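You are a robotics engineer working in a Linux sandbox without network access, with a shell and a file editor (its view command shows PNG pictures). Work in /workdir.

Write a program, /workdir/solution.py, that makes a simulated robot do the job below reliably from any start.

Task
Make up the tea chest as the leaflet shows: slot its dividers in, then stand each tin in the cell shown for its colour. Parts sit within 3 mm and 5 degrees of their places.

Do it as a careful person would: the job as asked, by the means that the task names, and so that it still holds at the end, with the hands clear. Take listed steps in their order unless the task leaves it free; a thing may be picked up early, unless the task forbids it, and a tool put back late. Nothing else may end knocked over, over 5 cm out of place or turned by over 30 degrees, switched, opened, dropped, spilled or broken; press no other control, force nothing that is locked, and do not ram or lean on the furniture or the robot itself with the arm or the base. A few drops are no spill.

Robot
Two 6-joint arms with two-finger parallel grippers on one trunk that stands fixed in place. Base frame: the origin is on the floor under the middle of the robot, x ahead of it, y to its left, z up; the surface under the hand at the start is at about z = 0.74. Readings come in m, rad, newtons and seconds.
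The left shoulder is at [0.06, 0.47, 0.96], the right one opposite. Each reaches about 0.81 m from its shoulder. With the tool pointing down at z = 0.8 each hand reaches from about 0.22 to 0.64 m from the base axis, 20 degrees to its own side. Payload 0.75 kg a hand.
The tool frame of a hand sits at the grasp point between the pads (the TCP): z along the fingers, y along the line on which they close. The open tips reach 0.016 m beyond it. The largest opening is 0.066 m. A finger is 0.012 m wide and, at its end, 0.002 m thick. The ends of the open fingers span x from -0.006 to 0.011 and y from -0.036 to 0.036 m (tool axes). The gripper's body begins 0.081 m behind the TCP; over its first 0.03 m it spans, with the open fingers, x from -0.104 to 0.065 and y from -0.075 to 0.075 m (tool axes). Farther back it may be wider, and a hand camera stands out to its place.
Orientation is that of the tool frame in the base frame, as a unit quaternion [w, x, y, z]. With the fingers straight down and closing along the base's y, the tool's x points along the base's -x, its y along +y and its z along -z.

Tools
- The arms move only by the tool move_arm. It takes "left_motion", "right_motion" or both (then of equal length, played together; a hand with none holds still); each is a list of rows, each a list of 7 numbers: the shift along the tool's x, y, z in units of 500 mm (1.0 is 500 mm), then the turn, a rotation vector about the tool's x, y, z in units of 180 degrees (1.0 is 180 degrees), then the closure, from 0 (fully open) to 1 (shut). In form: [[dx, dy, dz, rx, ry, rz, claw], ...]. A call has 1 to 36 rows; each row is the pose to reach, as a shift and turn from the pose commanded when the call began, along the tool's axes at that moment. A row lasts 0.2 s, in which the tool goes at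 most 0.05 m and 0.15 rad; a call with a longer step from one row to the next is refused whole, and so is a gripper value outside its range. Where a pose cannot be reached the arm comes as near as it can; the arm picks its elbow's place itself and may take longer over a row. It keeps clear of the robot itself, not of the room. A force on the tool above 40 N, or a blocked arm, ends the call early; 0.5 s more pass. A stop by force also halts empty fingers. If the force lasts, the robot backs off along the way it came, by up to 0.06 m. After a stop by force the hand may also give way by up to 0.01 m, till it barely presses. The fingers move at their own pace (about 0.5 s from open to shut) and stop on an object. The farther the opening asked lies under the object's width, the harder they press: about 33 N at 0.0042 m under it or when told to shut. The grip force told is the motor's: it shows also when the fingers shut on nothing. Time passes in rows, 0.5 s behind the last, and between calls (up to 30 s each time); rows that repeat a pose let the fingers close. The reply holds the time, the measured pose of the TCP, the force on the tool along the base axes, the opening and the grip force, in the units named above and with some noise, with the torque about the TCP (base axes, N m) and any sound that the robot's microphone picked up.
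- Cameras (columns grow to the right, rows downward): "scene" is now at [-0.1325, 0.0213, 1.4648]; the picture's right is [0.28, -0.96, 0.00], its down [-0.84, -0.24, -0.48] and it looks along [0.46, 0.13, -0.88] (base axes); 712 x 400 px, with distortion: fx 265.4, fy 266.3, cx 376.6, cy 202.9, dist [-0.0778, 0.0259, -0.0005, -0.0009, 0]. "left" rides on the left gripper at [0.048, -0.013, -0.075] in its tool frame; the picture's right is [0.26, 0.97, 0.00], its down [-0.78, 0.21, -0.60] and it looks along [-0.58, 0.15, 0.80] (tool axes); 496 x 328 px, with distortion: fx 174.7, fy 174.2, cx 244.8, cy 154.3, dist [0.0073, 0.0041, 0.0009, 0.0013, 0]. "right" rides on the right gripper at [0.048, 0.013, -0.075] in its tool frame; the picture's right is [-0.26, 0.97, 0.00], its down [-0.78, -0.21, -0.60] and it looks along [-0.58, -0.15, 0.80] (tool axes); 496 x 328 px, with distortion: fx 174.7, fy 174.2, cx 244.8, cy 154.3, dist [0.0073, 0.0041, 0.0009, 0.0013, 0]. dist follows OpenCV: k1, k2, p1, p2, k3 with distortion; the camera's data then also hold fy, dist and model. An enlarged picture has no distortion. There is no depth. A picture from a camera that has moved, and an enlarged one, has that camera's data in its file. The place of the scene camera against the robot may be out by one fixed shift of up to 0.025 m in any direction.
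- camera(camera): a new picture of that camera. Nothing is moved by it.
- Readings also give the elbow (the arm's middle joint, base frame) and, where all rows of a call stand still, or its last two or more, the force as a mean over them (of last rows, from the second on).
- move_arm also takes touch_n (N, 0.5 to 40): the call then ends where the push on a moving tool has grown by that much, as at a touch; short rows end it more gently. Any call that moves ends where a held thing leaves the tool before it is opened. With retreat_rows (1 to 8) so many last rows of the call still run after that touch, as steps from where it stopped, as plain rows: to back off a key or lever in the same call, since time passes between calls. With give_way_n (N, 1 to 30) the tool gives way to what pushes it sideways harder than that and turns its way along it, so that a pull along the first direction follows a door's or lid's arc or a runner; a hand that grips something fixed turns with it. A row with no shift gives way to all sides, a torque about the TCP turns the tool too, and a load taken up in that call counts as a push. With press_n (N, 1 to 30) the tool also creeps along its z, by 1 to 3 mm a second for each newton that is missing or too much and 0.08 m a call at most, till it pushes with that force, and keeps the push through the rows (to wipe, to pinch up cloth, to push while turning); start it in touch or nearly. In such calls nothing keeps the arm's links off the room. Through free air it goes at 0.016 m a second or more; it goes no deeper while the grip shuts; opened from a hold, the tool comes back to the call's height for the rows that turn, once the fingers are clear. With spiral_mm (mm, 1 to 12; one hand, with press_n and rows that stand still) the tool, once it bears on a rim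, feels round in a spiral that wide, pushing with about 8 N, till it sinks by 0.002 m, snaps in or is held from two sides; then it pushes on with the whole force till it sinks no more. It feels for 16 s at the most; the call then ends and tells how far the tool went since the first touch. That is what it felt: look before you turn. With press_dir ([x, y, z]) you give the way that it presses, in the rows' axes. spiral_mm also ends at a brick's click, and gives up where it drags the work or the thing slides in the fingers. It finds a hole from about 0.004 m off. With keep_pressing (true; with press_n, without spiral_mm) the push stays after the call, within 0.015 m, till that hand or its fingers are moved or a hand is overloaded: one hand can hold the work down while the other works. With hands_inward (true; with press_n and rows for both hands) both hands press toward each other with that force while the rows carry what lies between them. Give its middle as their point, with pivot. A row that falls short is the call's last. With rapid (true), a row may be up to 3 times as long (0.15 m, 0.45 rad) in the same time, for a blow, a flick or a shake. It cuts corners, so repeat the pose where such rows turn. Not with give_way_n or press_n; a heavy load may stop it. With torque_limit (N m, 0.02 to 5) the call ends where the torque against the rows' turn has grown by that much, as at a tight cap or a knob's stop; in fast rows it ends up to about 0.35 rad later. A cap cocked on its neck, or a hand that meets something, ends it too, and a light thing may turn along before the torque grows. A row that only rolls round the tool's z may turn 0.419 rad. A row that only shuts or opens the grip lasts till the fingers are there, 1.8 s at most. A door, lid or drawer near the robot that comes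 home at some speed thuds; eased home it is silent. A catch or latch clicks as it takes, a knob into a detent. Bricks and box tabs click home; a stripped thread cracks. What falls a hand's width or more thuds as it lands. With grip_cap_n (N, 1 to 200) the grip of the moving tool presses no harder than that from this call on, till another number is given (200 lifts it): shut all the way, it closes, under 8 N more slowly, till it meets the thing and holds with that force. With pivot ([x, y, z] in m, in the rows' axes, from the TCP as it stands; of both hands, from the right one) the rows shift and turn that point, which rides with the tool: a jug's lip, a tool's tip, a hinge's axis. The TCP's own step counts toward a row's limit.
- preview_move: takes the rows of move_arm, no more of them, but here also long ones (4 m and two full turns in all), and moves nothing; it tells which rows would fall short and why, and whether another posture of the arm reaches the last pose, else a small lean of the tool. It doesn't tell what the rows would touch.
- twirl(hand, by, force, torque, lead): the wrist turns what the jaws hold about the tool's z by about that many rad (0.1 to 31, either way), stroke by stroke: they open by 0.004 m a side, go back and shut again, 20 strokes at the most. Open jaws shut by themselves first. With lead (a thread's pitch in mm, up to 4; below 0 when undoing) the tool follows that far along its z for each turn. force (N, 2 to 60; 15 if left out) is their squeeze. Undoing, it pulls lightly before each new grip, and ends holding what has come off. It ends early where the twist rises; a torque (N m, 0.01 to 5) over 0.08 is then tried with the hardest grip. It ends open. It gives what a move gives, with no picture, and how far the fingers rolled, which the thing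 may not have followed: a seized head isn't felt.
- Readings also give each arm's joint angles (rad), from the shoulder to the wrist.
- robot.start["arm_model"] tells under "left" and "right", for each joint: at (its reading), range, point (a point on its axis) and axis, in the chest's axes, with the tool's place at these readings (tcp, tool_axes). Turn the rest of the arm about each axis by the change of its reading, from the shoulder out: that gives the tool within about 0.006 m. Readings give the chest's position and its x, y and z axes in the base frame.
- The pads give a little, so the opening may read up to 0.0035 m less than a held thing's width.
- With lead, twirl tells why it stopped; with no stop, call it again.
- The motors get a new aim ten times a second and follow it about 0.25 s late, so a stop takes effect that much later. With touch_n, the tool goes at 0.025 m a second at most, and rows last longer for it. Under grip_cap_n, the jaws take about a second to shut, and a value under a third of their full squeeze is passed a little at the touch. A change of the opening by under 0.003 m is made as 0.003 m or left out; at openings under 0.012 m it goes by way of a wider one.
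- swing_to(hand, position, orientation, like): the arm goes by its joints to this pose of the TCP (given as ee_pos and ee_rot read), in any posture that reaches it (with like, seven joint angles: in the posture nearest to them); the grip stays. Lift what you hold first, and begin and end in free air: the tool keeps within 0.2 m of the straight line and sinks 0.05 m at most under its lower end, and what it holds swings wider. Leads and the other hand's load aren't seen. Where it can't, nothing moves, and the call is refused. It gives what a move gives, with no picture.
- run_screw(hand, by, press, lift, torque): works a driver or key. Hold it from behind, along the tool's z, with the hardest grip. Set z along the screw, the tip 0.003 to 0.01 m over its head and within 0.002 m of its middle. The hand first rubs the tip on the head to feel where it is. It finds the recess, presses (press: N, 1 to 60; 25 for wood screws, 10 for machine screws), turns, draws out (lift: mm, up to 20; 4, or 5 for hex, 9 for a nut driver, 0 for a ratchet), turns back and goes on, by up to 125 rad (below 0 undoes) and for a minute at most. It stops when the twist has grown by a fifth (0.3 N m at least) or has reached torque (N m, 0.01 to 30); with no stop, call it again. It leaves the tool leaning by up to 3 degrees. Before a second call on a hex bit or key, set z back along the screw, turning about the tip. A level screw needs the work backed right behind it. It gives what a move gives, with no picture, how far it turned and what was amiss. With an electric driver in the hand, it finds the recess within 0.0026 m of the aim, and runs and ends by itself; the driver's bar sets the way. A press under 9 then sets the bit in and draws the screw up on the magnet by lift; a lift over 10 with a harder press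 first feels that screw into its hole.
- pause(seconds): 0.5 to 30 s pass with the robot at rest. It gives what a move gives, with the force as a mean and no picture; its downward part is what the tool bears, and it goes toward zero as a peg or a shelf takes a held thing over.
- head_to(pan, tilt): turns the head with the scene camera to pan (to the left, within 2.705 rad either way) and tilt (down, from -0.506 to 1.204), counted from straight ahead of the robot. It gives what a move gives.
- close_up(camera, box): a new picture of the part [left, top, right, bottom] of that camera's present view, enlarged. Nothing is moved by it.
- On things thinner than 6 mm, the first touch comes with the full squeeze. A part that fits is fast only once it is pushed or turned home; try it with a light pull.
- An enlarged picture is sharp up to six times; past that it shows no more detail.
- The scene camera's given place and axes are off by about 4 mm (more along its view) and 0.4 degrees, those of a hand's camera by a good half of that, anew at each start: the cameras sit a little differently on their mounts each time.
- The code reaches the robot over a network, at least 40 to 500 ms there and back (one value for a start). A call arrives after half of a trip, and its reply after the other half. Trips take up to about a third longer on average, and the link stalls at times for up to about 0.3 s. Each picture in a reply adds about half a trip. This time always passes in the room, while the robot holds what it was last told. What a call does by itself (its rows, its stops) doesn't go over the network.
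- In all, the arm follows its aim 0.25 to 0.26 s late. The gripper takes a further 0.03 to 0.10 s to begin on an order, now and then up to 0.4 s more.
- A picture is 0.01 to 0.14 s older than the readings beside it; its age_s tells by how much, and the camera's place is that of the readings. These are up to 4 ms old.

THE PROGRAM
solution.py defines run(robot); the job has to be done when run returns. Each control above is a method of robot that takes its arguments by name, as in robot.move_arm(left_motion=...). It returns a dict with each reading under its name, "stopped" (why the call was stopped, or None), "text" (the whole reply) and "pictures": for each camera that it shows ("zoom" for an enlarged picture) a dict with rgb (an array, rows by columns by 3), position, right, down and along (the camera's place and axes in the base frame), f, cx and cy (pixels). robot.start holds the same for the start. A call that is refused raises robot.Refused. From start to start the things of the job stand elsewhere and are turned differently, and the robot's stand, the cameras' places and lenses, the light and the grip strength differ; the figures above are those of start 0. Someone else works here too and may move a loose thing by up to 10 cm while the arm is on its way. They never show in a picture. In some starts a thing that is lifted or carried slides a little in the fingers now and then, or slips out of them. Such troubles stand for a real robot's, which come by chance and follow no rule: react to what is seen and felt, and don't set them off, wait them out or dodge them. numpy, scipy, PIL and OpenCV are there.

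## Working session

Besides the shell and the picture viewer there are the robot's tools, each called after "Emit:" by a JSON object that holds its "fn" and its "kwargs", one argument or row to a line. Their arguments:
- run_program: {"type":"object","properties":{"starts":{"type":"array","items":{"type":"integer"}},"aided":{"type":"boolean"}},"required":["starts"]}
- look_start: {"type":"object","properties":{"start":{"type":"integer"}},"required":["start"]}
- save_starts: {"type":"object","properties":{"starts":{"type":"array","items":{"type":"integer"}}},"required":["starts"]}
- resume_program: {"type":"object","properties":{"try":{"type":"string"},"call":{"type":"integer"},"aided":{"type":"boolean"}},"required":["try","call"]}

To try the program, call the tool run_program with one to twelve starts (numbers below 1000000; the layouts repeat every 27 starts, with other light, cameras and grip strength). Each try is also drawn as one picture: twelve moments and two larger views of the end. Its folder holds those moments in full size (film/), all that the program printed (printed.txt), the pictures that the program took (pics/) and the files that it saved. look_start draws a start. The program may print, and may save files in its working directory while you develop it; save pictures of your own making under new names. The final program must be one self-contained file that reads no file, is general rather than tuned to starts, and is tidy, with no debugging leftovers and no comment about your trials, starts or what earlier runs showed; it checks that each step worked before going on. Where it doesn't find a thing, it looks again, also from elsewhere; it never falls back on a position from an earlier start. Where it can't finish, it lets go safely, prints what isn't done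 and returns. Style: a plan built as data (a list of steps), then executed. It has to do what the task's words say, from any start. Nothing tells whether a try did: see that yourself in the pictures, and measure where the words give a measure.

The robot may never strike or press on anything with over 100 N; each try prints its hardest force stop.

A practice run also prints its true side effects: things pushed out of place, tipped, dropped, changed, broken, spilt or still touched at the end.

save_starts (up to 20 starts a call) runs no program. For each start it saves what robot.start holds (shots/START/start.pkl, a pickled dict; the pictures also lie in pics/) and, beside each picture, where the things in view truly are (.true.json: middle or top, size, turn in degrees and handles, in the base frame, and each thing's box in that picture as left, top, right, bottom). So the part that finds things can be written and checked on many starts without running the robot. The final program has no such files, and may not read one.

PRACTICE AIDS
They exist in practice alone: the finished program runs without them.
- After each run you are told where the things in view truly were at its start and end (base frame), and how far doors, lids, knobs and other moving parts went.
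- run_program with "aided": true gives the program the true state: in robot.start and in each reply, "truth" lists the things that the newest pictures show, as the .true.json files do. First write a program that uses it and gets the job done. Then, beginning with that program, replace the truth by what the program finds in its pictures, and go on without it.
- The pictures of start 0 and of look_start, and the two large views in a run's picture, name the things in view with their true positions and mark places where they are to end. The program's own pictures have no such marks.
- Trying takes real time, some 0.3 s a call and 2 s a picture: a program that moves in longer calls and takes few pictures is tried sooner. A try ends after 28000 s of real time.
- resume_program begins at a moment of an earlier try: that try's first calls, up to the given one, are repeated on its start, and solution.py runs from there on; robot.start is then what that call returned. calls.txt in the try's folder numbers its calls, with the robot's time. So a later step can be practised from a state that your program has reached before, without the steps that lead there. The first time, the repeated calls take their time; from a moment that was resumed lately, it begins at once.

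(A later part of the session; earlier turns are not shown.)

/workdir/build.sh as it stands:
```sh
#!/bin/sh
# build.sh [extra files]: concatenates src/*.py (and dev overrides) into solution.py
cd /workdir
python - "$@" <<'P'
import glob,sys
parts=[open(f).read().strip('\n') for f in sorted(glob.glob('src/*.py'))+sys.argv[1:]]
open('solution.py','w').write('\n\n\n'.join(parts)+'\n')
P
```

Emit:
{"fn": "run_program", "kwargs": {
  "starts": [17,18,19,20,21,22,23,24,25,26]
}}

```text
start 17: the program ran to its end; ended at 1453 s after 736 calls; force stops 0; side effects: none; picture: runs/041_start17/film.png
truly, at the start (base frame, m): bamboo tea chest middle [0.359, 0.073, 0.763], turned 66.0 degrees; long divider middle [0.506, 0.376, 0.766], turned -87.0 degrees; short divider middle [0.398, 0.369, 0.766], turned -87.0 degrees; short divider middle [0.434, 0.371, 0.766], turned -87.0 degrees; short divider middle [0.47, 0.374, 0.766], turned -87.0 degrees; green tea tin middle [0.257, -0.364, 0.773], turned 115.0 degrees; yellow tea tin middle [0.582, -0.237, 0.773], turned -174.0 degrees; red tea tin middle [0.514, 0.007, 0.773], turned 88.0 degrees; cream tea tin middle [0.504, -0.293, 0.773], turned 154.0 degrees; blue tea tin middle [0.36, -0.148, 0.773], turned -56.0 degrees; black tea tin middle [0.474, -0.138, 0.773], turned 90.0 degrees; orange tea tin middle [0.407, -0.256, 0.773], turned 93.0 degrees; purple tea tin middle [0.258, -0.168, 0.773], turned 65.0 degrees; divider stand middle [0.452, 0.372, 0.749], turned -87.0 degrees; leaflet middle [0.737, 0.095, 0.873], turned -89.0 degrees
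truly, at the end (base frame, m): bamboo tea chest middle [0.362, 0.083, 0.763], turned 68.0 degrees; long divider middle [0.362, 0.083, 0.767], turned -112.0 degrees; short divider middle [0.381, 0.133, 0.767], turned -22.0 degrees; short divider middle [0.361, 0.084, 0.767], turned -22.0 degrees; short divider middle [0.341, 0.034, 0.767], turned -22.0 degrees; green tea tin middle [0.307, 0.018, 0.78], turned 152.0 degrees; yellow tea tin middle [0.327, 0.069, 0.78], turned 178.0 degrees; red tea tin middle [0.345, 0.118, 0.78], turned 65.0 degrees; cream tea tin middle [0.366, 0.167, 0.78], turned 87.0 degrees; blue tea tin middle [0.357, 0.0, 0.78], turned -48.0 degrees; black tea tin middle [0.377, 0.049, 0.78], turned 98.0 degrees; orange tea tin middle [0.396, 0.098, 0.78], turned -20.0 degrees; purple tea tin middle [0.415, 0.149, 0.78], turned -33.0 degrees; black roller middle [0.26, -0.81, 0.752], turned -90.0 degrees; divider stand middle [0.449, 0.372, 0.749], turned -87.0 degrees; rusty roller middle [0.36, -0.82, 0.752], turned -90.0 degrees

start 18: the program ran to its end; ended at 1032 s after 631 calls; force stops 0; side effects: none; picture: runs/041_start18/film.png
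truly, at the start (base frame, m): bamboo tea chest middle [0.435, -0.025, 0.763], turned -9.0 degrees; long divider middle [0.561, 0.176, 0.766], turned -76.0 degrees; short divider middle [0.456, 0.149, 0.766], turned -76.0 degrees; short divider middle [0.491, 0.158, 0.766], turned -76.0 degrees; short divider middle [0.526, 0.167, 0.766], turned -76.0 degrees; green tea tin middle [0.611, -0.226, 0.773], turned -118.0 degrees; yellow tea tin middle [0.313, -0.211, 0.773], turned -154.0 degrees; red tea tin middle [0.572, -0.342, 0.773], turned 117.0 degrees; cream tea tin middle [0.399, -0.263, 0.773], turned -89.0 degrees; blue tea tin middle [0.412, -0.167, 0.773], turned 134.0 degrees; black tea tin middle [0.529, -0.249, 0.773], turned -146.0 degrees; orange tea tin middle [0.363, -0.333, 0.773], turned 12.0 degrees; purple tea tin middle [0.444, -0.411, 0.773], turned -168.0 degrees; divider stand middle [0.508, 0.163, 0.749], turned -76.0 degrees; leaflet middle [0.78, 0.099, 0.873], turned -85.0 degrees
truly, at the end (base frame, m): bamboo tea chest middle [0.414, 0.0, 0.763], turned -1.0 degrees; long divider middle [0.414, 0.001, 0.767], turned -1.0 degrees; short divider middle [0.467, 0.0, 0.767], turned -91.0 degrees; short divider middle [0.414, 0.001, 0.767], turned -91.0 degrees; short divider middle [0.362, 0.002, 0.767], turned -91.0 degrees; green tea tin middle [0.336, 0.03, 0.78], turned -105.0 degrees; yellow tea tin middle [0.387, 0.028, 0.78], turned -155.0 degrees; red tea tin middle [0.44, 0.028, 0.78], turned 145.0 degrees; cream tea tin middle [0.493, 0.027, 0.78], turned -105.0 degrees; blue tea tin middle [0.334, -0.023, 0.78], turned 132.0 degrees; black tea tin middle [0.386, -0.024, 0.78], turned -133.0 degrees; orange tea tin middle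 [0.438, -0.026, 0.78], turned 11.0 degrees; purple tea tin middle [0.493, -0.027, 0.78], turned -140.0 degrees

start 19: the program ran to its end; ended at 943 s after 613 calls; force stops 0; side effects: none; picture: runs/041_start19/film.png
truly, at the start (base frame, m): bamboo tea chest middle [0.466, -0.031, 0.763], turned -107.0 degrees; long divider middle [0.347, 0.236, 0.766], turned -98.0 degrees; short divider middle [0.24, 0.251, 0.766], turned -98.0 degrees; short divider middle [0.276, 0.246, 0.766], turned -98.0 degrees; short divider middle [0.312, 0.241, 0.766], turned -98.0 degrees; green tea tin middle [0.468, -0.205, 0.773], turned 73.0 degrees; yellow tea tin middle [0.362, -0.343, 0.773], turned 83.0 degrees; red tea tin middle [0.389, -0.246, 0.773], turned 68.0 degrees; cream tea tin middle [0.383, -0.49, 0.773], turned -171.0 degrees; blue tea tin middle [0.244, -0.294, 0.773], turned 89.0 degrees; black tea tin middle [0.488, -0.297, 0.773], turned 6.0 degrees; orange tea tin middle [0.309, -0.209, 0.773], turned -158.0 degrees; purple tea tin middle [0.261, -0.023, 0.773], turned 4.0 degrees; divider stand middle [0.294, 0.243, 0.749], turned -98.0 degrees; leaflet middle [0.736, -0.048, 0.873], turned -95.0 degrees
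truly, at the end (base frame, m): bamboo tea chest middle [0.444, -0.009, 0.763], turned -109.0 degrees; long divider middle [0.445, -0.009, 0.767], turned -109.0 degrees; short divider middle [0.427, -0.059, 0.767], turned -19.0 degrees; short divider middle [0.445, -0.009, 0.767], turned -19.0 degrees; short divider middle [0.463, 0.041, 0.767], turned -19.0 degrees; green tea tin middle [0.496, 0.056, 0.78], turned 54.0 degrees; yellow tea tin middle [0.478, 0.007, 0.78], turned 138.0 degrees; red tea tin middle [0.461, -0.043, 0.78], turned 63.0 degrees; cream tea tin middle [0.444, -0.092, 0.78], turned -145.0 degrees; blue tea tin middle [0.447, 0.073, 0.78], turned 100.0 degrees; black tea tin middle [0.43, 0.024, 0.78], turned 1.0 degrees; orange tea tin middle [0.411, -0.025, 0.78], turned -177.0 degrees; purple tea tin middle [0.394, -0.074, 0.78], turned -60.0 degrees

start 20: the program ran to its end; ended at 1354 s after 816 calls; force stops 0; side effects: none; picture: runs/041_start20/film.png
truly, at the start (base frame, m): bamboo tea chest middle [0.298, 0.03, 0.763], turned -66.0 degrees; long divider middle [0.381, 0.285, 0.766], turned -75.0 degrees; short divider middle [0.276, 0.258, 0.766], turned -75.0 degrees; short divider middle [0.311, 0.267, 0.766], turned -75.0 degrees; short divider middle [0.346, 0.276, 0.766], turned -75.0 degrees; green tea tin middle [0.269, -0.206, 0.773], turned -176.0 degrees; yellow tea tin middle [0.441, -0.09, 0.773], turned 85.0 degrees; red tea tin middle [0.347, -0.162, 0.773], turned 85.0 degrees; cream tea tin middle [0.511, -0.377, 0.773], turned 72.0 degrees; blue tea tin middle [0.453, 0.078, 0.773], turned -160.0 degrees; black tea tin middle [0.268, -0.289, 0.773], turned -130.0 degrees;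 orange tea tin middle [0.243, -0.451, 0.773], turned -68.0 degrees; purple tea tin middle [0.433, -0.164, 0.773], turned 56.0 degrees; divider stand middle [0.329, 0.271, 0.749], turned -75.0 degrees; leaflet middle [0.654, 0.025, 0.873], turned -81.0 degrees
truly, at the end (base frame, m): bamboo tea chest middle [0.3, 0.03, 0.763], turned -66.0 degrees; long divider middle [0.3, 0.03, 0.767], turned -66.0 degrees; short divider middle [0.322, -0.018, 0.767], turned 24.0 degrees; short divider middle [0.301, 0.03, 0.767], turned 24.0 degrees; short divider middle [0.279, 0.079, 0.767], turned 24.0 degrees; green tea tin middle [0.291, 0.112, 0.78], turned 162.0 degrees; yellow tea tin middle [0.314, 0.066, 0.78], turned 108.0 degrees; red tea tin middle [0.335, 0.017, 0.78], turned 108.0 degrees; cream tea tin middle [0.358, -0.032, 0.78], turned -172.0 degrees; blue tea tin middle [0.243, 0.091, 0.78], turned 175.0 degrees; black tea tin middle [0.265, 0.044, 0.78], turned -91.0 degrees; orange tea tin middle [0.288, -0.005, 0.78], turned 9.0 degrees; purple tea tin middle [0.306, -0.053, 0.78], turned 80.0 degrees; divider stand middle [0.329, 0.272, 0.749], turned -75.0 degrees

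start 21: the program ran to its end; ended at 1016 s after 642 calls; force stops 0; side effects: none; picture: runs/041_start21/film.png
truly, at the start (base frame, m): bamboo tea chest middle [0.369, 0.222, 0.763], turned 81.0 degrees; long divider middle [0.339, 0.481, 0.766], turned -62.0 degrees; short divider middle [0.244, 0.429, 0.766], turned -62.0 degrees; short divider middle [0.276, 0.446, 0.766], turned -62.0 degrees; short divider middle [0.308, 0.464, 0.766], turned -62.0 degrees; green tea tin middle [0.553, 0.23, 0.773], turned -99.0 degrees; yellow tea tin middle [0.349, -0.084, 0.773], turned -12.0 degrees; red tea tin middle [0.268, -0.101, 0.773], turned 125.0 degrees; cream tea tin middle [0.57, 0.1, 0.773], turned 115.0 degrees; blue tea tin middle [0.441, 0.04, 0.773], turned 52.0 degrees; black tea tin middle [0.256, 0.013, 0.773], turned -107.0 degrees; orange tea tin middle [0.458, -0.121, 0.773], turned 148.0 degrees; purple tea tin middle [0.337, -0.271, 0.773], turned 123.0 degrees; divider stand middle [0.292, 0.455, 0.749], turned -62.0 degrees; leaflet middle [0.738, 0.152, 0.873], turned -87.0 degrees
truly, at the end (base frame, m): bamboo tea chest middle [0.371, 0.222, 0.763], turned 81.0 degrees; long divider middle [0.371, 0.222, 0.767], turned -99.0 degrees; short divider middle [0.379, 0.275, 0.767], turned -9.0 degrees; short divider middle [0.37, 0.223, 0.767], turned -9.0 degrees; short divider middle [0.362, 0.17, 0.767], turned -9.0 degrees; green tea tin middle [0.331, 0.148, 0.78], turned -124.0 degrees; yellow tea tin middle [0.341, 0.201, 0.78], turned -7.0 degrees; red tea tin middle [0.348, 0.255, 0.78], turned -124.0 degrees; cream tea tin middle [0.357, 0.305, 0.78], turned 90.0 degrees; blue tea tin middle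 [0.383, 0.141, 0.78], turned 133.0 degrees; black tea tin middle [0.392, 0.192, 0.78], turned -102.0 degrees; orange tea tin middle [0.401, 0.245, 0.78], turned 168.0 degrees; purple tea tin middle [0.409, 0.296, 0.78], turned 159.0 degrees; divider stand middle [0.292, 0.455, 0.749], turned -62.0 degrees; black roller middle [0.26, -0.71, 0.752], turned -90.0 degrees; rusty roller middle [0.36, -0.72, 0.752], turned -90.0 degrees

start 22: the program ran to its end; ended at 1343 s after 747 calls; force stops 0; side effects: none; picture: runs/041_start22/film.png
truly, at the start (base frame, m): bamboo tea chest middle [0.457, 0.08, 0.763], turned -20.0 degrees; long divider middle [0.428, 0.298, 0.766], turned -60.0 degrees; short divider middle [0.334, 0.245, 0.766], turned -60.0 degrees; short divider middle [0.366, 0.263, 0.766], turned -60.0 degrees; short divider middle [0.397, 0.281, 0.766], turned -60.0 degrees; green tea tin middle [0.47, -0.069, 0.773], turned 49.0 degrees; yellow tea tin middle [0.33, -0.245, 0.773], turned -60.0 degrees; red tea tin middle [0.596, -0.299, 0.773], turned -93.0 degrees; cream tea tin middle [0.414, -0.254, 0.773], turned -154.0 degrees; blue tea tin middle [0.409, -0.455, 0.773], turned 167.0 degrees; black tea tin middle [0.378, -0.127, 0.773], turned -43.0 degrees; orange tea tin middle [0.28, -0.098, 0.773], turned 158.0 degrees; purple tea tin middle [0.425, -0.362, 0.773], turned -1.0 degrees; divider stand middle [0.381, 0.272, 0.749], turned -60.0 degrees
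truly, at the end (base frame, m): bamboo tea chest middle [0.45, 0.088, 0.763], turned -3.0 degrees; long divider middle [0.45, 0.088, 0.767], turned -3.0 degrees; short divider middle [0.503, 0.085, 0.767], turned -93.0 degrees; short divider middle [0.45, 0.088, 0.767], turned -93.0 degrees; short divider middle [0.397, 0.091, 0.767], turned -93.0 degrees; green tea tin middle [0.371, 0.12, 0.78], turned 136.0 degrees; yellow tea tin middle [0.426, 0.118, 0.78], turned 11.0 degrees; red tea tin middle [0.478, 0.115, 0.78], turned 24.0 degrees; cream tea tin middle [0.53, 0.112, 0.78], turned -114.0 degrees; blue tea tin middle [0.37, 0.066, 0.78], turned -166.0 degrees; black tea tin middle [0.422, 0.064, 0.78], turned -61.0 degrees; orange tea tin middle [0.475, 0.062, 0.78], turned -175.0 degrees; purple tea tin middle [0.528, 0.059, 0.78], turned 56.0 degrees

start 23: the program ran to its end; ended at 1092 s after 646 calls; force stops 0; side effects: none; picture: runs/041_start23/film.png
truly, at the start (base frame, m): bamboo tea chest middle [0.319, 0.161, 0.763], turned 22.0 degrees; long divider middle [0.566, 0.333, 0.766], turned -90.0 degrees; short divider middle [0.458, 0.333, 0.766], turned -90.0 degrees; short divider middle [0.494, 0.333, 0.766], turned -90.0 degrees; short divider middle [0.53, 0.333, 0.766], turned -90.0 degrees; green tea tin middle [0.473, -0.329, 0.773], turned 158.0 degrees; yellow tea tin middle [0.538, -0.243, 0.773], turned -15.0 degrees; red tea tin middle [0.521, 0.056, 0.773], turned 158.0 degrees; cream tea tin middle [0.376, -0.057, 0.773], turned 114.0 degrees; blue tea tin middle [0.434, 0.023, 0.773], turned -94.0 degrees; black tea tin middle [0.415, -0.133, 0.773], turned 102.0 degrees; orange tea tin middle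 [0.274, -0.346, 0.773], turned 90.0 degrees; purple tea tin middle [0.258, -0.129, 0.773], turned -155.0 degrees; divider stand middle [0.512, 0.333, 0.749], turned -90.0 degrees; leaflet middle [0.742, -0.005, 0.873], turned -91.0 degrees
truly, at the end (base frame, m): bamboo tea chest middle [0.321, 0.16, 0.763], turned 22.0 degrees; long divider middle [0.321, 0.16, 0.767], turned 22.0 degrees; short divider middle [0.371, 0.181, 0.767], turned -68.0 degrees; short divider middle [0.321, 0.161, 0.767], turned -68.0 degrees; short divider middle [0.272, 0.141, 0.767], turned -68.0 degrees; green tea tin middle [0.238, 0.156, 0.78], turned -166.0 degrees; yellow tea tin middle [0.287, 0.176, 0.78], turned 68.0 degrees; red tea tin middle [0.337, 0.195, 0.78], turned -179.0 degrees; cream tea tin middle [0.387, 0.215, 0.78], turned 152.0 degrees; blue tea tin middle [0.259, 0.107, 0.78], turned -64.0 degrees; black tea tin middle [0.305, 0.126, 0.78], turned 140.0 degrees; orange tea tin middle [0.357, 0.146, 0.78], turned 143.0 degrees; purple tea tin middle [0.406, 0.166, 0.78], turned -102.0 degrees; black roller middle [0.26, -0.81, 0.752], turned -90.0 degrees; rusty roller middle [0.36, -0.82, 0.752], turned -90.0 degrees

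start 24: the program ran to its end; ended at 884 s after 599 calls; force stops 0; side effects: none; picture: runs/041_start24/film.png
truly, at the start (base frame, m): bamboo tea chest middle [0.384, 0.06, 0.763], turned -90.0 degrees; long divider middle [0.407, 0.347, 0.766], turned -81.0 degrees; short divider middle [0.3, 0.329, 0.766], turned -81.0 degrees; short divider middle [0.335, 0.335, 0.766], turned -81.0 degrees; short divider middle [0.371, 0.341, 0.766], turned -81.0 degrees; green tea tin middle [0.305, -0.124, 0.773], turned 23.0 degrees; yellow tea tin middle [0.367, -0.327, 0.773], turned -4.0 degrees; red tea tin middle [0.481, -0.135, 0.773], turned 138.0 degrees; cream tea tin middle [0.392, -0.114, 0.773], turned 160.0 degrees; blue tea tin middle [0.529, 0.143, 0.773], turned 127.0 degrees; black tea tin middle [0.247, 0.087, 0.773], turned -58.0 degrees; orange tea tin middle [0.485, -0.338, 0.773], turned -7.0 degrees; purple tea tin middle [0.367, -0.2, 0.773], turned -100.0 degrees; divider stand middle [0.353, 0.338, 0.749], turned -81.0 degrees; leaflet middle [0.701, 0.047, 0.873], turned -91.0 degrees
truly, at the end (base frame, m): bamboo tea chest middle [0.385, 0.06, 0.763], turned -90.0 degrees; long divider middle [0.386, 0.06, 0.767], turned -90.0 degrees; short divider middle [0.385, 0.007, 0.767], turned 0.0 degrees; short divider middle [0.386, 0.06, 0.767], turned 0.0 degrees; short divider middle [0.386, 0.113, 0.767], turned 0.0 degrees; green tea tin middle [0.413, 0.14, 0.78], turned -53.0 degrees; yellow tea tin middle [0.413, 0.088, 0.78], turned 70.0 degrees; red tea tin middle [0.412, 0.033, 0.78], turned 153.0 degrees; cream tea tin middle [0.412, -0.018, 0.78], turned 163.0 degrees; blue tea tin middle [0.361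, 0.14, 0.78], turned 111.0 degrees; black tea tin middle [0.36, 0.087, 0.78], turned -73.0 degrees; orange tea tin middle [0.358, 0.034, 0.78], turned 23.0 degrees; purple tea tin middle [0.359, -0.018, 0.78], turned -101.0 degrees; divider stand middle [0.354, 0.338, 0.749], turned -81.0 degrees; black roller middle [0.26, -0.81, 0.752], turned -90.0 degrees; rusty roller middle [0.36, -0.82, 0.752], turned -90.0 degrees

start 25: the program ran to its end; ended at 2810 s after 1222 calls; force stops 0; side effects: none; picture: runs/041_start25/film.png
truly, at the start (base frame, m): bamboo tea chest middle [0.384, 0.01, 0.763], turned -90.0 degrees; long divider middle [0.528, 0.315, 0.766], turned -67.0 degrees; short divider middle [0.428, 0.273, 0.766], turned -67.0 degrees; short divider middle [0.461, 0.287, 0.766], turned -67.0 degrees; short divider middle [0.494, 0.301, 0.766], turned -67.0 degrees; green tea tin middle [0.263, -0.116, 0.773], turned -78.0 degrees; yellow tea tin middle [0.235, -0.033, 0.773], turned 152.0 degrees; red tea tin middle [0.519, 0.001, 0.773], turned 88.0 degrees; cream tea tin middle [0.48, -0.243, 0.773], turned -93.0 degrees; blue tea tin middle [0.542, 0.128, 0.773], turned -146.0 degrees; black tea tin middle [0.343, -0.238, 0.773], turned -77.0 degrees; orange tea tin middle [0.232, -0.458, 0.773], turned 100.0 degrees; purple tea tin middle [0.347, -0.401, 0.773], turned 98.0 degrees; divider stand middle [0.478, 0.294, 0.749], turned -67.0 degrees
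truly, at the end (base frame, m): bamboo tea chest middle [0.384, 0.011, 0.763], turned -90.0 degrees; long divider middle [0.385, 0.011, 0.767], turned -90.0 degrees; short divider middle [0.431, 0.274, 0.766], turned -67.0 degrees; short divider middle [0.384, -0.043, 0.767], turned 0.0 degrees; short divider middle [0.385, 0.063, 0.767], turned 0.0 degrees; green tea tin middle [0.412, 0.089, 0.78], turned -48.0 degrees; yellow tea tin middle [0.41, 0.038, 0.78], turned -135.0 degrees; red tea tin middle [0.412, -0.016, 0.78], turned 104.0 degrees; cream tea tin middle [0.409, -0.069, 0.78], turned -79.0 degrees; blue tea tin middle [0.359, 0.089, 0.78], turned -162.0 degrees; black tea tin middle [0.358, 0.037, 0.78], turned -78.0 degrees; orange tea tin middle [0.358, -0.015, 0.78], turned 9.0 degrees; purple tea tin middle [0.358, -0.068, 0.78], turned 127.0 degrees

start 26: the program ran to its end; ended at 1002 s after 622 calls; force stops 0; side effects: none; picture: runs/041_start26/film.png
truly, at the start (base frame, m): bamboo tea chest middle [0.402, 0.008, 0.763], turned -167.0 degrees; long divider middle [0.354, 0.334, 0.766], turned -67.0 degrees; short divider middle [0.254, 0.292, 0.766], turned -67.0 degrees; short divider middle [0.287, 0.306, 0.766], turned -67.0 degrees; short divider middle [0.32, 0.32, 0.766], turned -67.0 degrees; green tea tin middle [0.231, -0.143, 0.773], turned -23.0 degrees; yellow tea tin middle [0.28, -0.25, 0.773], turned 58.0 degrees; red tea tin middle [0.351, -0.351, 0.773], turned -124.0 degrees; cream tea tin middle [0.252, -0.448, 0.773], turned -57.0 degrees; blue tea tin middle [0.501, -0.301, 0.773], turned -91.0 degrees; black tea tin middle [0.509, -0.223, 0.773], turned 64.0 degrees; orange tea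 tin middle [0.305, -0.161, 0.773], turned 11.0 degrees; purple tea tin middle [0.5, -0.148, 0.773], turned 180.0 degrees; divider stand middle [0.304, 0.313, 0.749], turned -67.0 degrees; leaflet middle [0.715, -0.028, 0.873], turned -92.0 degrees
truly, at the end (base frame, m): bamboo tea chest middle [0.404, -0.007, 0.763], turned -175.0 degrees; long divider middle [0.404, -0.007, 0.767], turned 5.0 degrees; short divider middle [0.351, -0.012, 0.767], turned -85.0 degrees; short divider middle [0.404, -0.008, 0.767], turned -85.0 degrees; short divider middle [0.456, -0.004, 0.767], turned -86.0 degrees; green tea tin middle [0.486, -0.026, 0.78], turned -139.0 degrees; yellow tea tin middle [0.431, -0.032, 0.78], turned 61.0 degrees; red tea tin middle [0.379, -0.035, 0.78], turned -90.0 degrees; cream tea tin middle [0.326, -0.04, 0.78], turned -160.0 degrees; blue tea tin middle [0.481, 0.026, 0.78], turned -87.0 degrees; black tea tin middle [0.429, 0.021, 0.78], turned 68.0 degrees; orange tea tin middle [0.374, 0.015, 0.78], turned 15.0 degrees; purple tea tin middle [0.322, 0.013, 0.78], turned -169.0 degrees; divider stand middle [0.303, 0.313, 0.749], turned -67.0 degrees
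```

```bash
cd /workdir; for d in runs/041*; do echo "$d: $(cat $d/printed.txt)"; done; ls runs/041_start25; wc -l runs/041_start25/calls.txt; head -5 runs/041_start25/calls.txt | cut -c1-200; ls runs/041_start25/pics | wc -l
```

```text
runs/041_start17: 
runs/041_start18: 
runs/041_start19: 
runs/041_start20: 
runs/041_start21: 
runs/041_start22: 
runs/041_start23: 
runs/041_start24: 
runs/041_start25: 
runs/041_start26: 
calls.txt
film
film.png
pics
printed.txt
solution.py
1222 runs/041_start25/calls.txt
1 6.0 s move_arm
2 7.1 s swing_to
3 12.8 s move_arm
4 13.9 s swing_to
5 15.3 s head_to
1142
```

View /workdir/runs/041_start25/film.png

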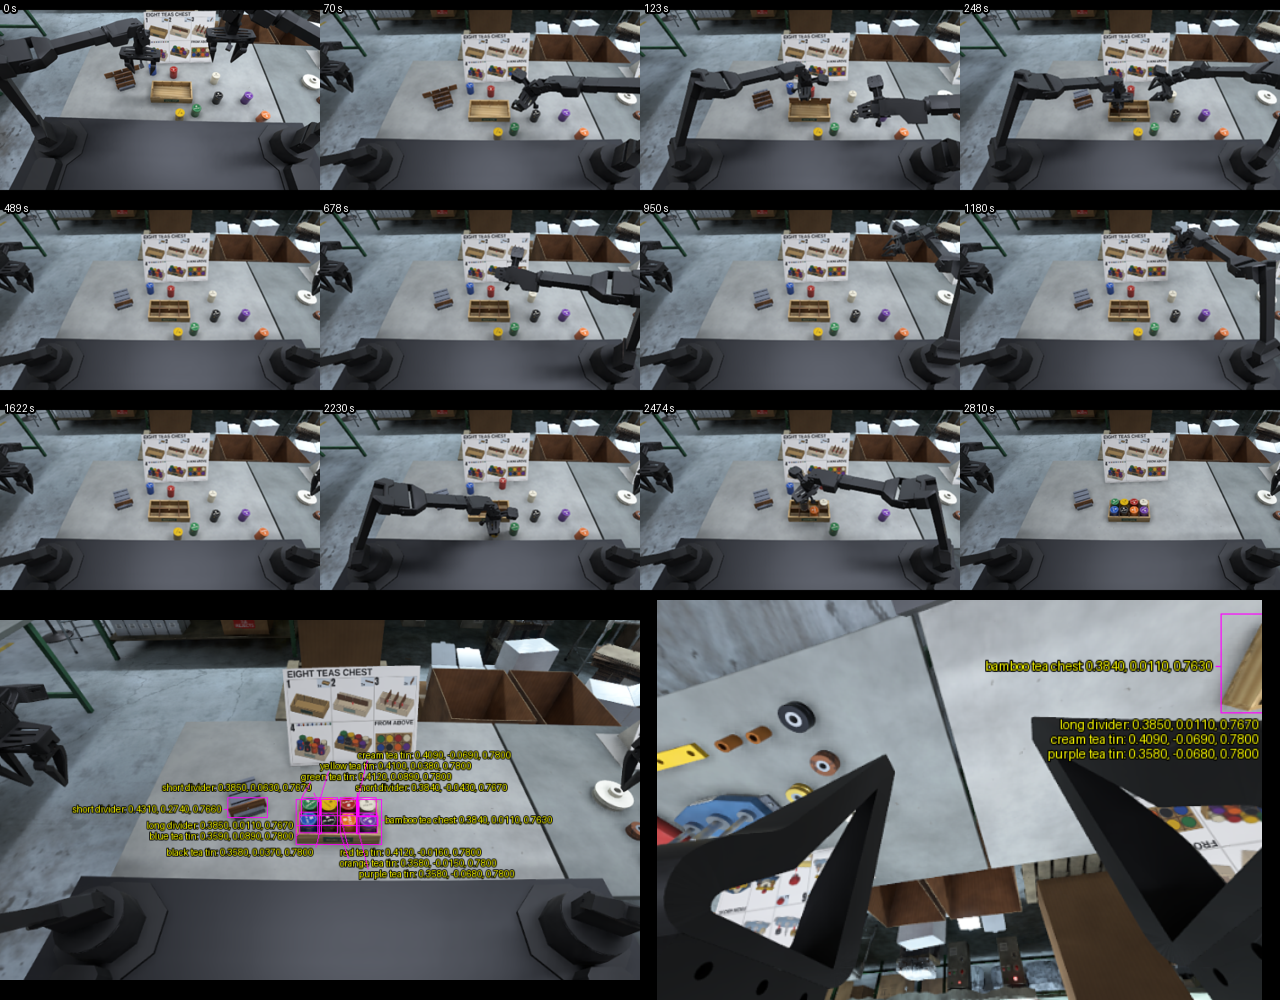

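```bash
cd /workdir && ls runs/041_start25/film; sed -n '135,215p' runs/041_start25/calls.txt | awk '{printf "%s:%s:%s ", $1,$2,$4} END{print ""}'; ls runs/041_start25/pics | sed -n '150,230p' | tr '\n' ' '; cat dev/mont.py; cat dev/final.py
```

```text
00_0s.png
01_70s.png
02_123s.png
03_248s.png
04_489s.png
05_678s.png
06_950s.png
07_1180s.png
08_1622s.png
09_2230s.png
10_2474s.png
11_2810s.png
135:261.9:camera 136:268.9:move_arm 137:277.0:move_arm 138:279.4:move_arm 139:279.7:close_up 140:280.6:close_up 141:281.5:close_up 142:282.6:close_up 143:283.2:close_up 144:283.8:close_up 145:292.3:move_arm 146:293.6:move_arm 147:294.0:camera 148:301.2:move_arm 149:301.6:camera 150:308.4:move_arm 151:308.7:camera 152:314.5:move_arm 153:314.9:close_up 154:315.4:close_up 155:319.0:close_up 156:327.9:move_arm 157:330.8:move_arm 158:331.1:camera 159:338.5:move_arm 160:338.9:camera 161:344.3:move_arm 162:344.7:camera 163:350.0:move_arm 164:350.5:close_up 165:351.1:close_up 166:354.5:close_up 167:355.9:close_up 168:356.9:close_up 169:357.9:close_up 170:359.0:close_up 171:359.7:close_up 172:360.6:close_up 173:361.6:close_up 174:362.7:close_up 175:363.4:close_up 176:364.4:close_up 177:365.3:close_up 178:366.6:close_up 179:367.3:close_up 180:368.2:close_up 181:369.1:close_up 182:370.4:close_up 183:371.1:close_up 184:372.0:close_up 185:372.9:close_up 186:374.1:close_up 187:380.7:move_arm 188:381.1:camera 189:382.9:move_arm 190:385.4:move_arm 191:385.8:camera 192:387.8:move_arm 193:389.3:move_arm 194:390.8:move_arm 195:393.2:move_arm 196:393.6:camera 197:394.1:close_up 198:396.4:move_arm 199:404.6:move_arm 200:406.4:move_arm 201:414.7:move_arm 202:416.3:move_arm 203:416.6:camera 204:417.2:close_up 205:417.9:close_up 206:420.1:move_arm 207:420.4:camera 208:421.0:close_up 209:421.8:close_up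 210:424.3:move_arm 211:425.9:move_arm 212:426.3:camera 213:426.8:close_up 214:427.5:close_up 215:432.7:move_arm 
1091_right.png 1096_right.json 1096_right.png 1097_zoom.json 1097_zoom.png 1101_right.json 1101_right.png 1102_zoom.json 1102_zoom.png 1110_right.json 1110_right.png 1111_zoom.json 1111_zoom.png 1122_right.json 1122_right.png 1124_zoom.json 1124_zoom.png 1125_zoom.json 1125_zoom.png 1126_zoom.json 1126_zoom.png 1127_zoom.json 1127_zoom.png 1129_left.json 1129_left.png 1132_left.json 1132_left.png 1137_left.json 1137_left.png 1138_zoom.json 1138_zoom.png 1141_left.json 1141_left.png 1142_zoom.json 1142_zoom.png 114_zoom.json 114_zoom.png 1150_left.json 1150_left.png 1151_zoom.json 1151_zoom.png 115_zoom.json 115_zoom.png 1162_left.json 1162_left.png 1164_zoom.json 1164_zoom.png 1165_zoom.json 1165_zoom.png 1166_zoom.json 1166_zoom.png 1167_zoom.json 1167_zoom.png 1169_right.json 1169_right.png 116_zoom.json 116_zoom.png 1172_right.json 1172_right.png 1178_right.json 1178_right.png 1179_zoom.json 1179_zoom.png 117_zoom.json 117_zoom.png 1182_right.json 1182_right.png 1183_zoom.json 1183_zoom.png 1191_right.json 1191_right.png 1192_zoom.json 1192_zoom.png 119_left.json 119_left.png 1205_right.json 1205_right.png 1207_zoom.json 1207_zoom.png 1208_zoom.json 1208_zoom.png import sys
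from PIL import Image
def mont(files,out,cols=2,scale=1):
    ims=[Image.open(f).convert('RGB') if isinstance(f,str) else Image.fromarray(f) for f in files]
    if scale!=1: ims=[i.resize((int(i.width*scale),int(i.height*scale)),Image.LANCZOS) for i in ims]
    w=max(i.width for i in ims);h=max(i.height for i in ims)
    rows=(len(ims)+cols-1)//cols
    M=Image.new('RGB',(w*cols,h*rows))
    for k,i in enumerate(ims): M.paste(i,((k%cols)*w,(k//cols)*h))
    M.save(out)
if __name__=='__main__':
    mont(sys.argv[3:],'/tmp/m.png',int(sys.argv[1]),float(sys.argv[2]))
import sys,glob,pickle,numpy as np
np.set_printoptions(precision=1,suppress=True,linewidth=200)
cells=dict(zip('green yellow red cream blue black orange purple'.split(),[np.array([x,y])*53 for y in(.5,-.5) for x in(-1.5,-.5,.5,1.5)]))
allo=[]
for f in sorted(glob.glob('/workdir/runs/%s_*/log2.pkl'%sys.argv[1])):
    log,_=pickle.load(open(f,'rb')); tr=[r['truth'] for n,k,r in log if r.get('truth') and sum('tin' in t['name'] for t in r['truth'])>=8 and any('chest' in t['name'] for t in r['truth'])]
    if not tr: continue
    tr=tr[-1]; ch=[t for t in tr if 'chest' in t['name']][0]
    P=[(cells[t['name'].split()[0]],np.array(t['centre'][:2])*1e3,t) for t in tr if 'tea tin' in t['name']]
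    D=[t for t in tr if t['name'].endswith('divider')]
    a=np.radians(ch['yaw']); c=np.array(ch['centre'][:2])*1e3
    R=np.array([[np.cos(a),-np.sin(a)],[np.sin(a),np.cos(a)]])
    o=np.array([R.T@(p-c)-n for n,p,t in P]); d=np.hypot(*o.T)
    print(f.split('/')[-2],d,'z',sorted({t['centre'][2] for *_,t in P}),'div z',sorted({t['centre'][2] for t in D}),'tilt',max(t['tilt'] for t in D+[t for *_,t in P]))
    allo+=[x for x in o if np.hypot(*x)<8]
allo=np.array(allo); print(len(allo),'mean',allo.mean(0),'rms',np.sqrt((allo**2).mean(0)),'pct',np.percentile(np.hypot(*allo.T),[50,90,99]))
```

```bash
cd /workdir && cat > dev/divonly.py <<'EOF'
STAGES = STAGES[:1]
ROUNDS = 1
TRIES = 2
_run_div = run
def run(robot):
    _run_div(robot)
    raise SystemExit(1)
EOF
./build.sh dev/trace.py dev/divonly.py; python dev/mont.py 2 1 runs/041_start25/pics/{139,140,141,142,143,144}_zoom.png
```

```text
Traceback (most recent call last):
  File "/workdir/dev/mont.py", line 12, in <module>
    mont(sys.argv[3:],'/tmp/m.png',int(sys.argv[1]),float(sys.argv[2]))
    ~~~~^^^^^^^^^^^^^^^^^^^^^^^^^^^^^^^^^^^^^^^^^^^^^^^^^^^^^^^^^^^^^^^
  File "/workdir/dev/mont.py", line 4, in mont
    ims=[Image.open(f).convert('RGB') if isinstance(f,str) else Image.fromarray(f) for f in files]
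         ~~~~~~~~~~^^^
FileNotFoundError: [Errno 2] No such file or directory: 'runs/041_start25/pics/139_zoom.png'
```

View /tmp/m.png

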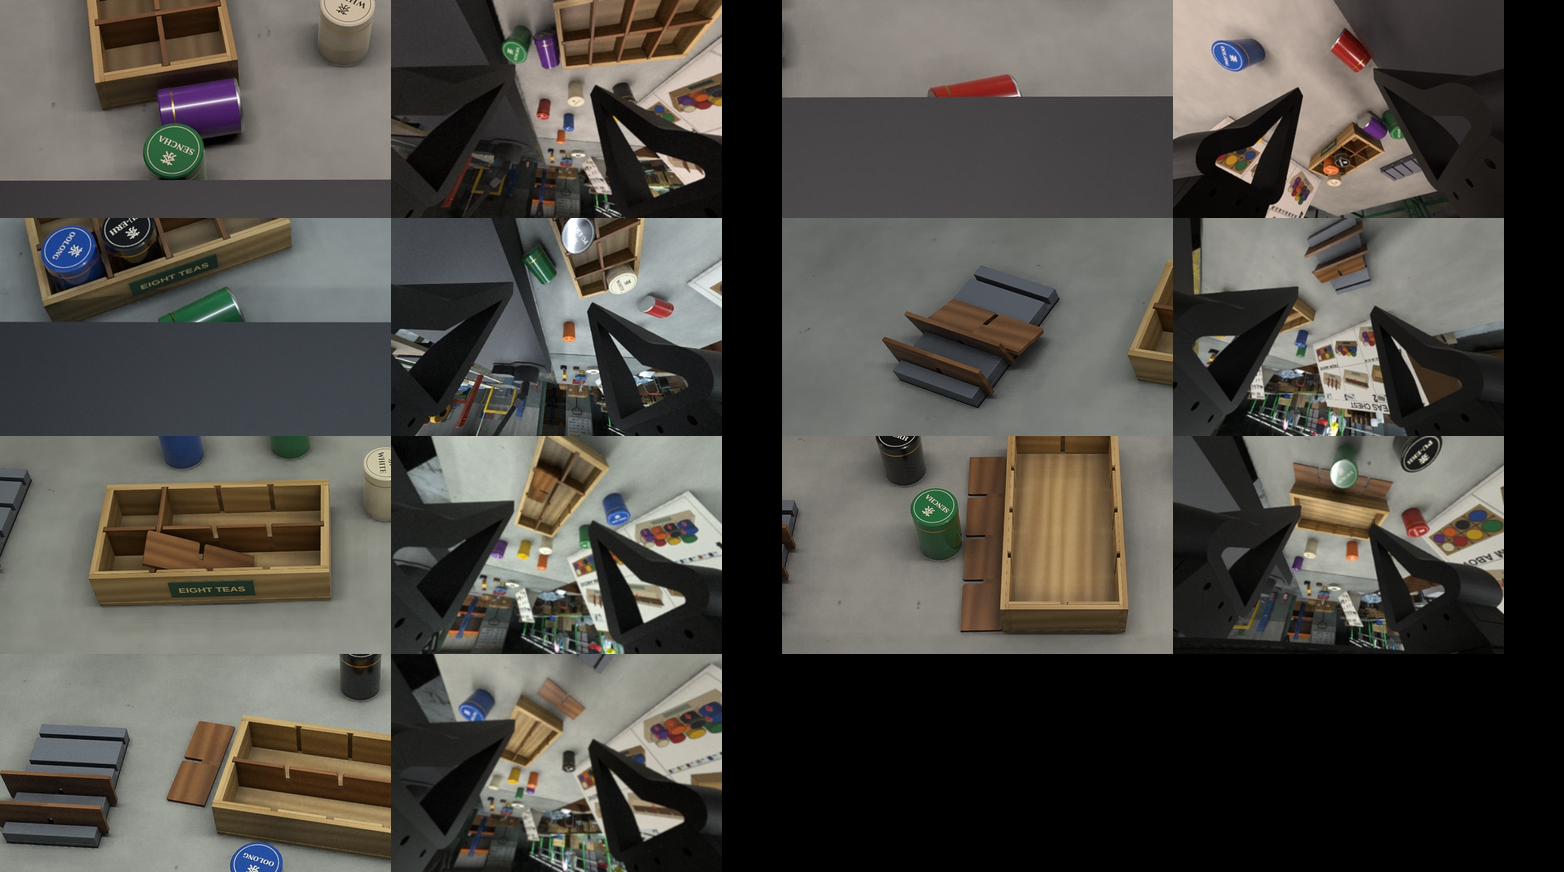

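```bash
cd /workdir && ls runs/041_start25/pics/*.png | xargs -n1 basename | sort -n | sed -n '40,130p' | tr '\n' ' '; sed -n '100,140p' runs/041_start25/calls.txt | awk '{printf "%s:%s:%s ", $1,$2,$4} END{print ""}'
```

```text
087_zoom.png 088_zoom.png 091_left.png 092_zoom.png 093_zoom.png 100_left.png 101_zoom.png 102_zoom.png 108_left.png 114_zoom.png 115_zoom.png 116_zoom.png 117_zoom.png 119_left.png 123_left.png 129_left.png 130_zoom.png 136_left.png 137_zoom.png 138_zoom.png 140_left.png 141_zoom.png 142_zoom.png 146_left.png 147_zoom.png 148_zoom.png 150_left.png 151_zoom.png 152_zoom.png 159_left.png 160_zoom.png 161_zoom.png 167_left.png 172_zoom.png 173_zoom.png 174_zoom.png 175_zoom.png 176_zoom.png 177_zoom.png 181_right.png 183_right.png 186_right.png 188_zoom.png 189_zoom.png 190_zoom.png 194_right.png 196_right.png 198_right.png 201_zoom.png 202_zoom.png 203_zoom.png 204_zoom.png 205_zoom.png 206_zoom.png 207_zoom.png 208_zoom.png 209_zoom.png 210_zoom.png 211_zoom.png 212_zoom.png 213_zoom.png 214_zoom.png 215_zoom.png 216_zoom.png 217_zoom.png 218_zoom.png 220_zoom.png 221_zoom.png 222_zoom.png 223_zoom.png 224_zoom.png 226_left.png 229_left.png 235_left.png 236_zoom.png 243_left.png 244_zoom.png 245_zoom.png 247_left.png 248_zoom.png 249_zoom.png 252_left.png 253_zoom.png 254_zoom.png 256_left.png 257_zoom.png 258_zoom.png 265_left.png 266_zoom.png 267_zoom.png 272_left.png 100:204.8:move_arm 101:205.2:camera 102:205.7:close_up 103:208.0:move_arm 104:213.5:move_arm 105:221.8:move_arm 106:223.8:move_arm 107:224.2:camera 108:224.7:close_up 109:225.5:close_up 110:227.8:move_arm 111:228.1:camera 112:228.6:close_up 113:229.4:close_up 114:232.0:move_arm 115:233.9:move_arm 116:234.3:camera 117:234.8:close_up 118:235.7:close_up 119:240.1:move_arm 120:240.5:camera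 121:241.0:close_up 122:241.9:close_up 123:245.9:move_arm 124:247.8:move_arm 125:249.3:move_arm 126:250.7:move_arm 127:252.4:move_arm 128:252.8:camera 129:253.3:close_up 130:254.1:close_up 131:256.3:move_arm 132:258.6:move_arm 133:260.1:move_arm 134:261.5:move_arm 135:261.9:camera 136:268.9:move_arm 137:277.0:move_arm 138:279.4:move_arm 139:279.7:close_up 140:280.6:close_up 
```

Emit:
{"fn": "run_program", "kwargs": {
  "starts": [25,52,79,51],
  "aided": true
}}

```text
start 25: the program crashed; ended at 493 s after 245 calls; force stops 0; side effects: none; picture: runs/042_start25/film.png
truly, at the start (base frame, m): bamboo tea chest middle [0.384, 0.01, 0.763], turned -90.0 degrees; long divider middle [0.528, 0.315, 0.766], turned -67.0 degrees; short divider middle [0.428, 0.273, 0.766], turned -67.0 degrees; short divider middle [0.461, 0.287, 0.766], turned -67.0 degrees; short divider middle [0.494, 0.301, 0.766], turned -67.0 degrees; green tea tin middle [0.263, -0.116, 0.773], turned -78.0 degrees; yellow tea tin middle [0.235, -0.033, 0.773], turned 152.0 degrees; red tea tin middle [0.519, 0.001, 0.773], turned 88.0 degrees; cream tea tin middle [0.48, -0.243, 0.773], turned -93.0 degrees; blue tea tin middle [0.542, 0.128, 0.773], turned -146.0 degrees; black tea tin middle [0.343, -0.238, 0.773], turned -77.0 degrees; orange tea tin middle [0.232, -0.458, 0.773], turned 100.0 degrees; purple tea tin middle [0.347, -0.401, 0.773], turned 98.0 degrees; divider stand middle [0.478, 0.294, 0.749], turned -67.0 degrees
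truly, at the end (base frame, m): bamboo tea chest middle [0.386, 0.009, 0.763], turned -90.0 degrees; long divider middle [0.386, 0.009, 0.767], turned -90.0 degrees; short divider middle [0.386, -0.045, 0.767], turned -1.0 degrees; short divider middle [0.386, 0.009, 0.767], turned -1.0 degrees; short divider middle [0.386, 0.062, 0.767], turned -1.0 degrees; green tea tin middle [0.263, -0.116, 0.773], turned -78.0 degrees; yellow tea tin middle [0.235, -0.033, 0.773], turned 152.0 degrees; red tea tin middle [0.519, 0.001, 0.773], turned 88.0 degrees; cream tea tin middle [0.48, -0.243, 0.773], turned -93.0 degrees; blue tea tin middle [0.542, 0.128, 0.773], turned -146.0 degrees; black tea tin middle [0.343, -0.238, 0.773], turned -77.0 degrees; orange tea tin middle [0.232, -0.458, 0.773], turned 100.0 degrees; purple tea tin middle [0.347, -0.401, 0.773], turned 98.0 degrees

start 52: the program crashed; ended at 522 s after 282 calls; force stops 0; side effects: none; picture: runs/042_start52/film.png
truly, at the start (base frame, m): bamboo tea chest middle [0.384, 0.01, 0.763], turned -90.0 degrees; long divider middle [0.528, 0.315, 0.766], turned -67.0 degrees; short divider middle [0.428, 0.273, 0.766], turned -67.0 degrees; short divider middle [0.461, 0.287, 0.766], turned -67.0 degrees; short divider middle [0.494, 0.301, 0.766], turned -67.0 degrees; green tea tin middle [0.263, -0.116, 0.773], turned -78.0 degrees; yellow tea tin middle [0.235, -0.033, 0.773], turned 152.0 degrees; red tea tin middle [0.519, 0.001, 0.773], turned 88.0 degrees; cream tea tin middle [0.48, -0.243, 0.773], turned -93.0 degrees; blue tea tin middle [0.542, 0.128, 0.773], turned -146.0 degrees; black tea tin middle [0.343, -0.238, 0.773], turned -77.0 degrees; orange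 tea tin middle [0.232, -0.458, 0.773], turned 100.0 degrees; purple tea tin middle [0.347, -0.4, 0.773], turned 98.0 degrees; divider stand middle [0.478, 0.294, 0.749], turned -67.0 degrees; leaflet middle [0.729, -0.033, 0.873], turned -86.0 degrees
truly, at the end (base frame, m): bamboo tea chest middle [0.38, 0.025, 0.763], turned -88.0 degrees; long divider middle [0.381, 0.025, 0.767], turned -88.0 degrees; short divider middle [0.384, -0.028, 0.767], turned 2.0 degrees; short divider middle [0.381, 0.025, 0.767], turned 2.0 degrees; short divider middle [0.379, 0.079, 0.767], turned 2.0 degrees; green tea tin middle [0.263, -0.116, 0.773], turned -78.0 degrees; yellow tea tin middle [0.235, -0.033, 0.773], turned 152.0 degrees; red tea tin middle [0.519, 0.001, 0.773], turned 88.0 degrees; cream tea tin middle [0.48, -0.243, 0.773], turned -93.0 degrees; blue tea tin middle [0.542, 0.128, 0.773], turned -146.0 degrees; black tea tin middle [0.343, -0.238, 0.773], turned -77.0 degrees; orange tea tin middle [0.232, -0.458, 0.773], turned 100.0 degrees; purple tea tin middle [0.347, -0.4, 0.773], turned 98.0 degrees

start 79: the program crashed; ended at 437 s after 257 calls; force stops 0; side effects: none; picture: runs/042_start79/film.png
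truly, at the start (base frame, m): bamboo tea chest middle [0.384, 0.01, 0.763], turned -90.0 degrees; long divider middle [0.528, 0.315, 0.766], turned -67.0 degrees; short divider middle [0.428, 0.273, 0.766], turned -67.0 degrees; short divider middle [0.461, 0.287, 0.766], turned -67.0 degrees; short divider middle [0.494, 0.301, 0.766], turned -67.0 degrees; green tea tin middle [0.263, -0.116, 0.773], turned -78.0 degrees; yellow tea tin middle [0.235, -0.033, 0.773], turned 152.0 degrees; red tea tin middle [0.519, 0.001, 0.773], turned 88.0 degrees; cream tea tin middle [0.48, -0.243, 0.773], turned -93.0 degrees; blue tea tin middle [0.542, 0.128, 0.773], turned -146.0 degrees; black tea tin middle [0.343, -0.238, 0.773], turned -77.0 degrees; orange tea tin middle [0.232, -0.458, 0.773], turned 100.0 degrees; purple tea tin middle [0.347, -0.401, 0.773], turned 98.0 degrees; divider stand middle [0.478, 0.294, 0.749], turned -67.0 degrees
truly, at the end (base frame, m): bamboo tea chest middle [0.385, 0.008, 0.763], turned -91.0 degrees; long divider middle [0.386, 0.008, 0.767], turned -91.0 degrees; short divider middle [0.385, -0.045, 0.767], turned -1.0 degrees; short divider middle [0.385, 0.008, 0.767], turned -1.0 degrees; short divider middle [0.386, 0.061, 0.767], turned -1.0 degrees; green tea tin middle [0.263, -0.116, 0.773], turned -78.0 degrees; yellow tea tin middle [0.235, -0.033, 0.773], turned 152.0 degrees; red tea tin middle [0.519, 0.001, 0.773], turned 88.0 degrees; cream tea tin middle [0.48, -0.243, 0.773], turned -93.0 degrees; blue tea tin middle [0.542, 0.128, 0.773], turned -146.0 degrees; black tea tin middle [0.343, -0.238, 0.773], turned -77.0 degrees; orange tea tin middle [0.232, -0.458, 0.773], turned 100.0 degrees; purple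 tea tin middle [0.347, -0.401, 0.773], turned 98.0 degrees

start 51: the program crashed; ended at 403 s after 243 calls; force stops 0; side effects: none; picture: runs/042_start51/film.png
truly, at the start (base frame, m): bamboo tea chest middle [0.384, 0.06, 0.763], turned -90.0 degrees; long divider middle [0.407, 0.347, 0.766], turned -81.0 degrees; short divider middle [0.3, 0.329, 0.766], turned -81.0 degrees; short divider middle [0.336, 0.335, 0.766], turned -81.0 degrees; short divider middle [0.371, 0.341, 0.766], turned -81.0 degrees; green tea tin middle [0.305, -0.124, 0.773], turned 23.0 degrees; yellow tea tin middle [0.367, -0.327, 0.773], turned -4.0 degrees; red tea tin middle [0.481, -0.135, 0.773], turned 138.0 degrees; cream tea tin middle [0.391, -0.114, 0.773], turned 160.0 degrees; blue tea tin middle [0.529, 0.143, 0.773], turned 127.0 degrees; black tea tin middle [0.247, 0.087, 0.773], turned -58.0 degrees; orange tea tin middle [0.485, -0.338, 0.773], turned -7.0 degrees; purple tea tin middle [0.367, -0.2, 0.773], turned -100.0 degrees; divider stand middle [0.353, 0.338, 0.749], turned -81.0 degrees; leaflet middle [0.701, 0.047, 0.873], turned -91.0 degrees
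truly, at the end (base frame, m): bamboo tea chest middle [0.39, 0.055, 0.763], turned -91.0 degrees; long divider middle [0.391, 0.055, 0.767], turned -91.0 degrees; short divider middle [0.39, 0.003, 0.767], turned -1.0 degrees; short divider middle [0.391, 0.055, 0.767], turned -1.0 degrees; short divider middle [0.391, 0.109, 0.767], turned -1.0 degrees; green tea tin middle [0.305, -0.124, 0.773], turned 23.0 degrees; yellow tea tin middle [0.367, -0.327, 0.773], turned -4.0 degrees; red tea tin middle [0.481, -0.135, 0.773], turned 138.0 degrees; cream tea tin middle [0.391, -0.114, 0.773], turned 160.0 degrees; blue tea tin middle [0.529, 0.143, 0.773], turned 127.0 degrees; black tea tin middle [0.247, 0.087, 0.773], turned -58.0 degrees; orange tea tin middle [0.485, -0.338, 0.773], turned -7.0 degrees; purple tea tin middle [0.367, -0.2, 0.773], turned -100.0 degrees; divider stand middle [0.352, 0.338, 0.749], turned -80.0 degrees; black roller middle [0.26, -0.81, 0.752], turned -90.0 degrees; rusty roller middle [0.36, -0.82, 0.752], turned -90.0 degrees
```

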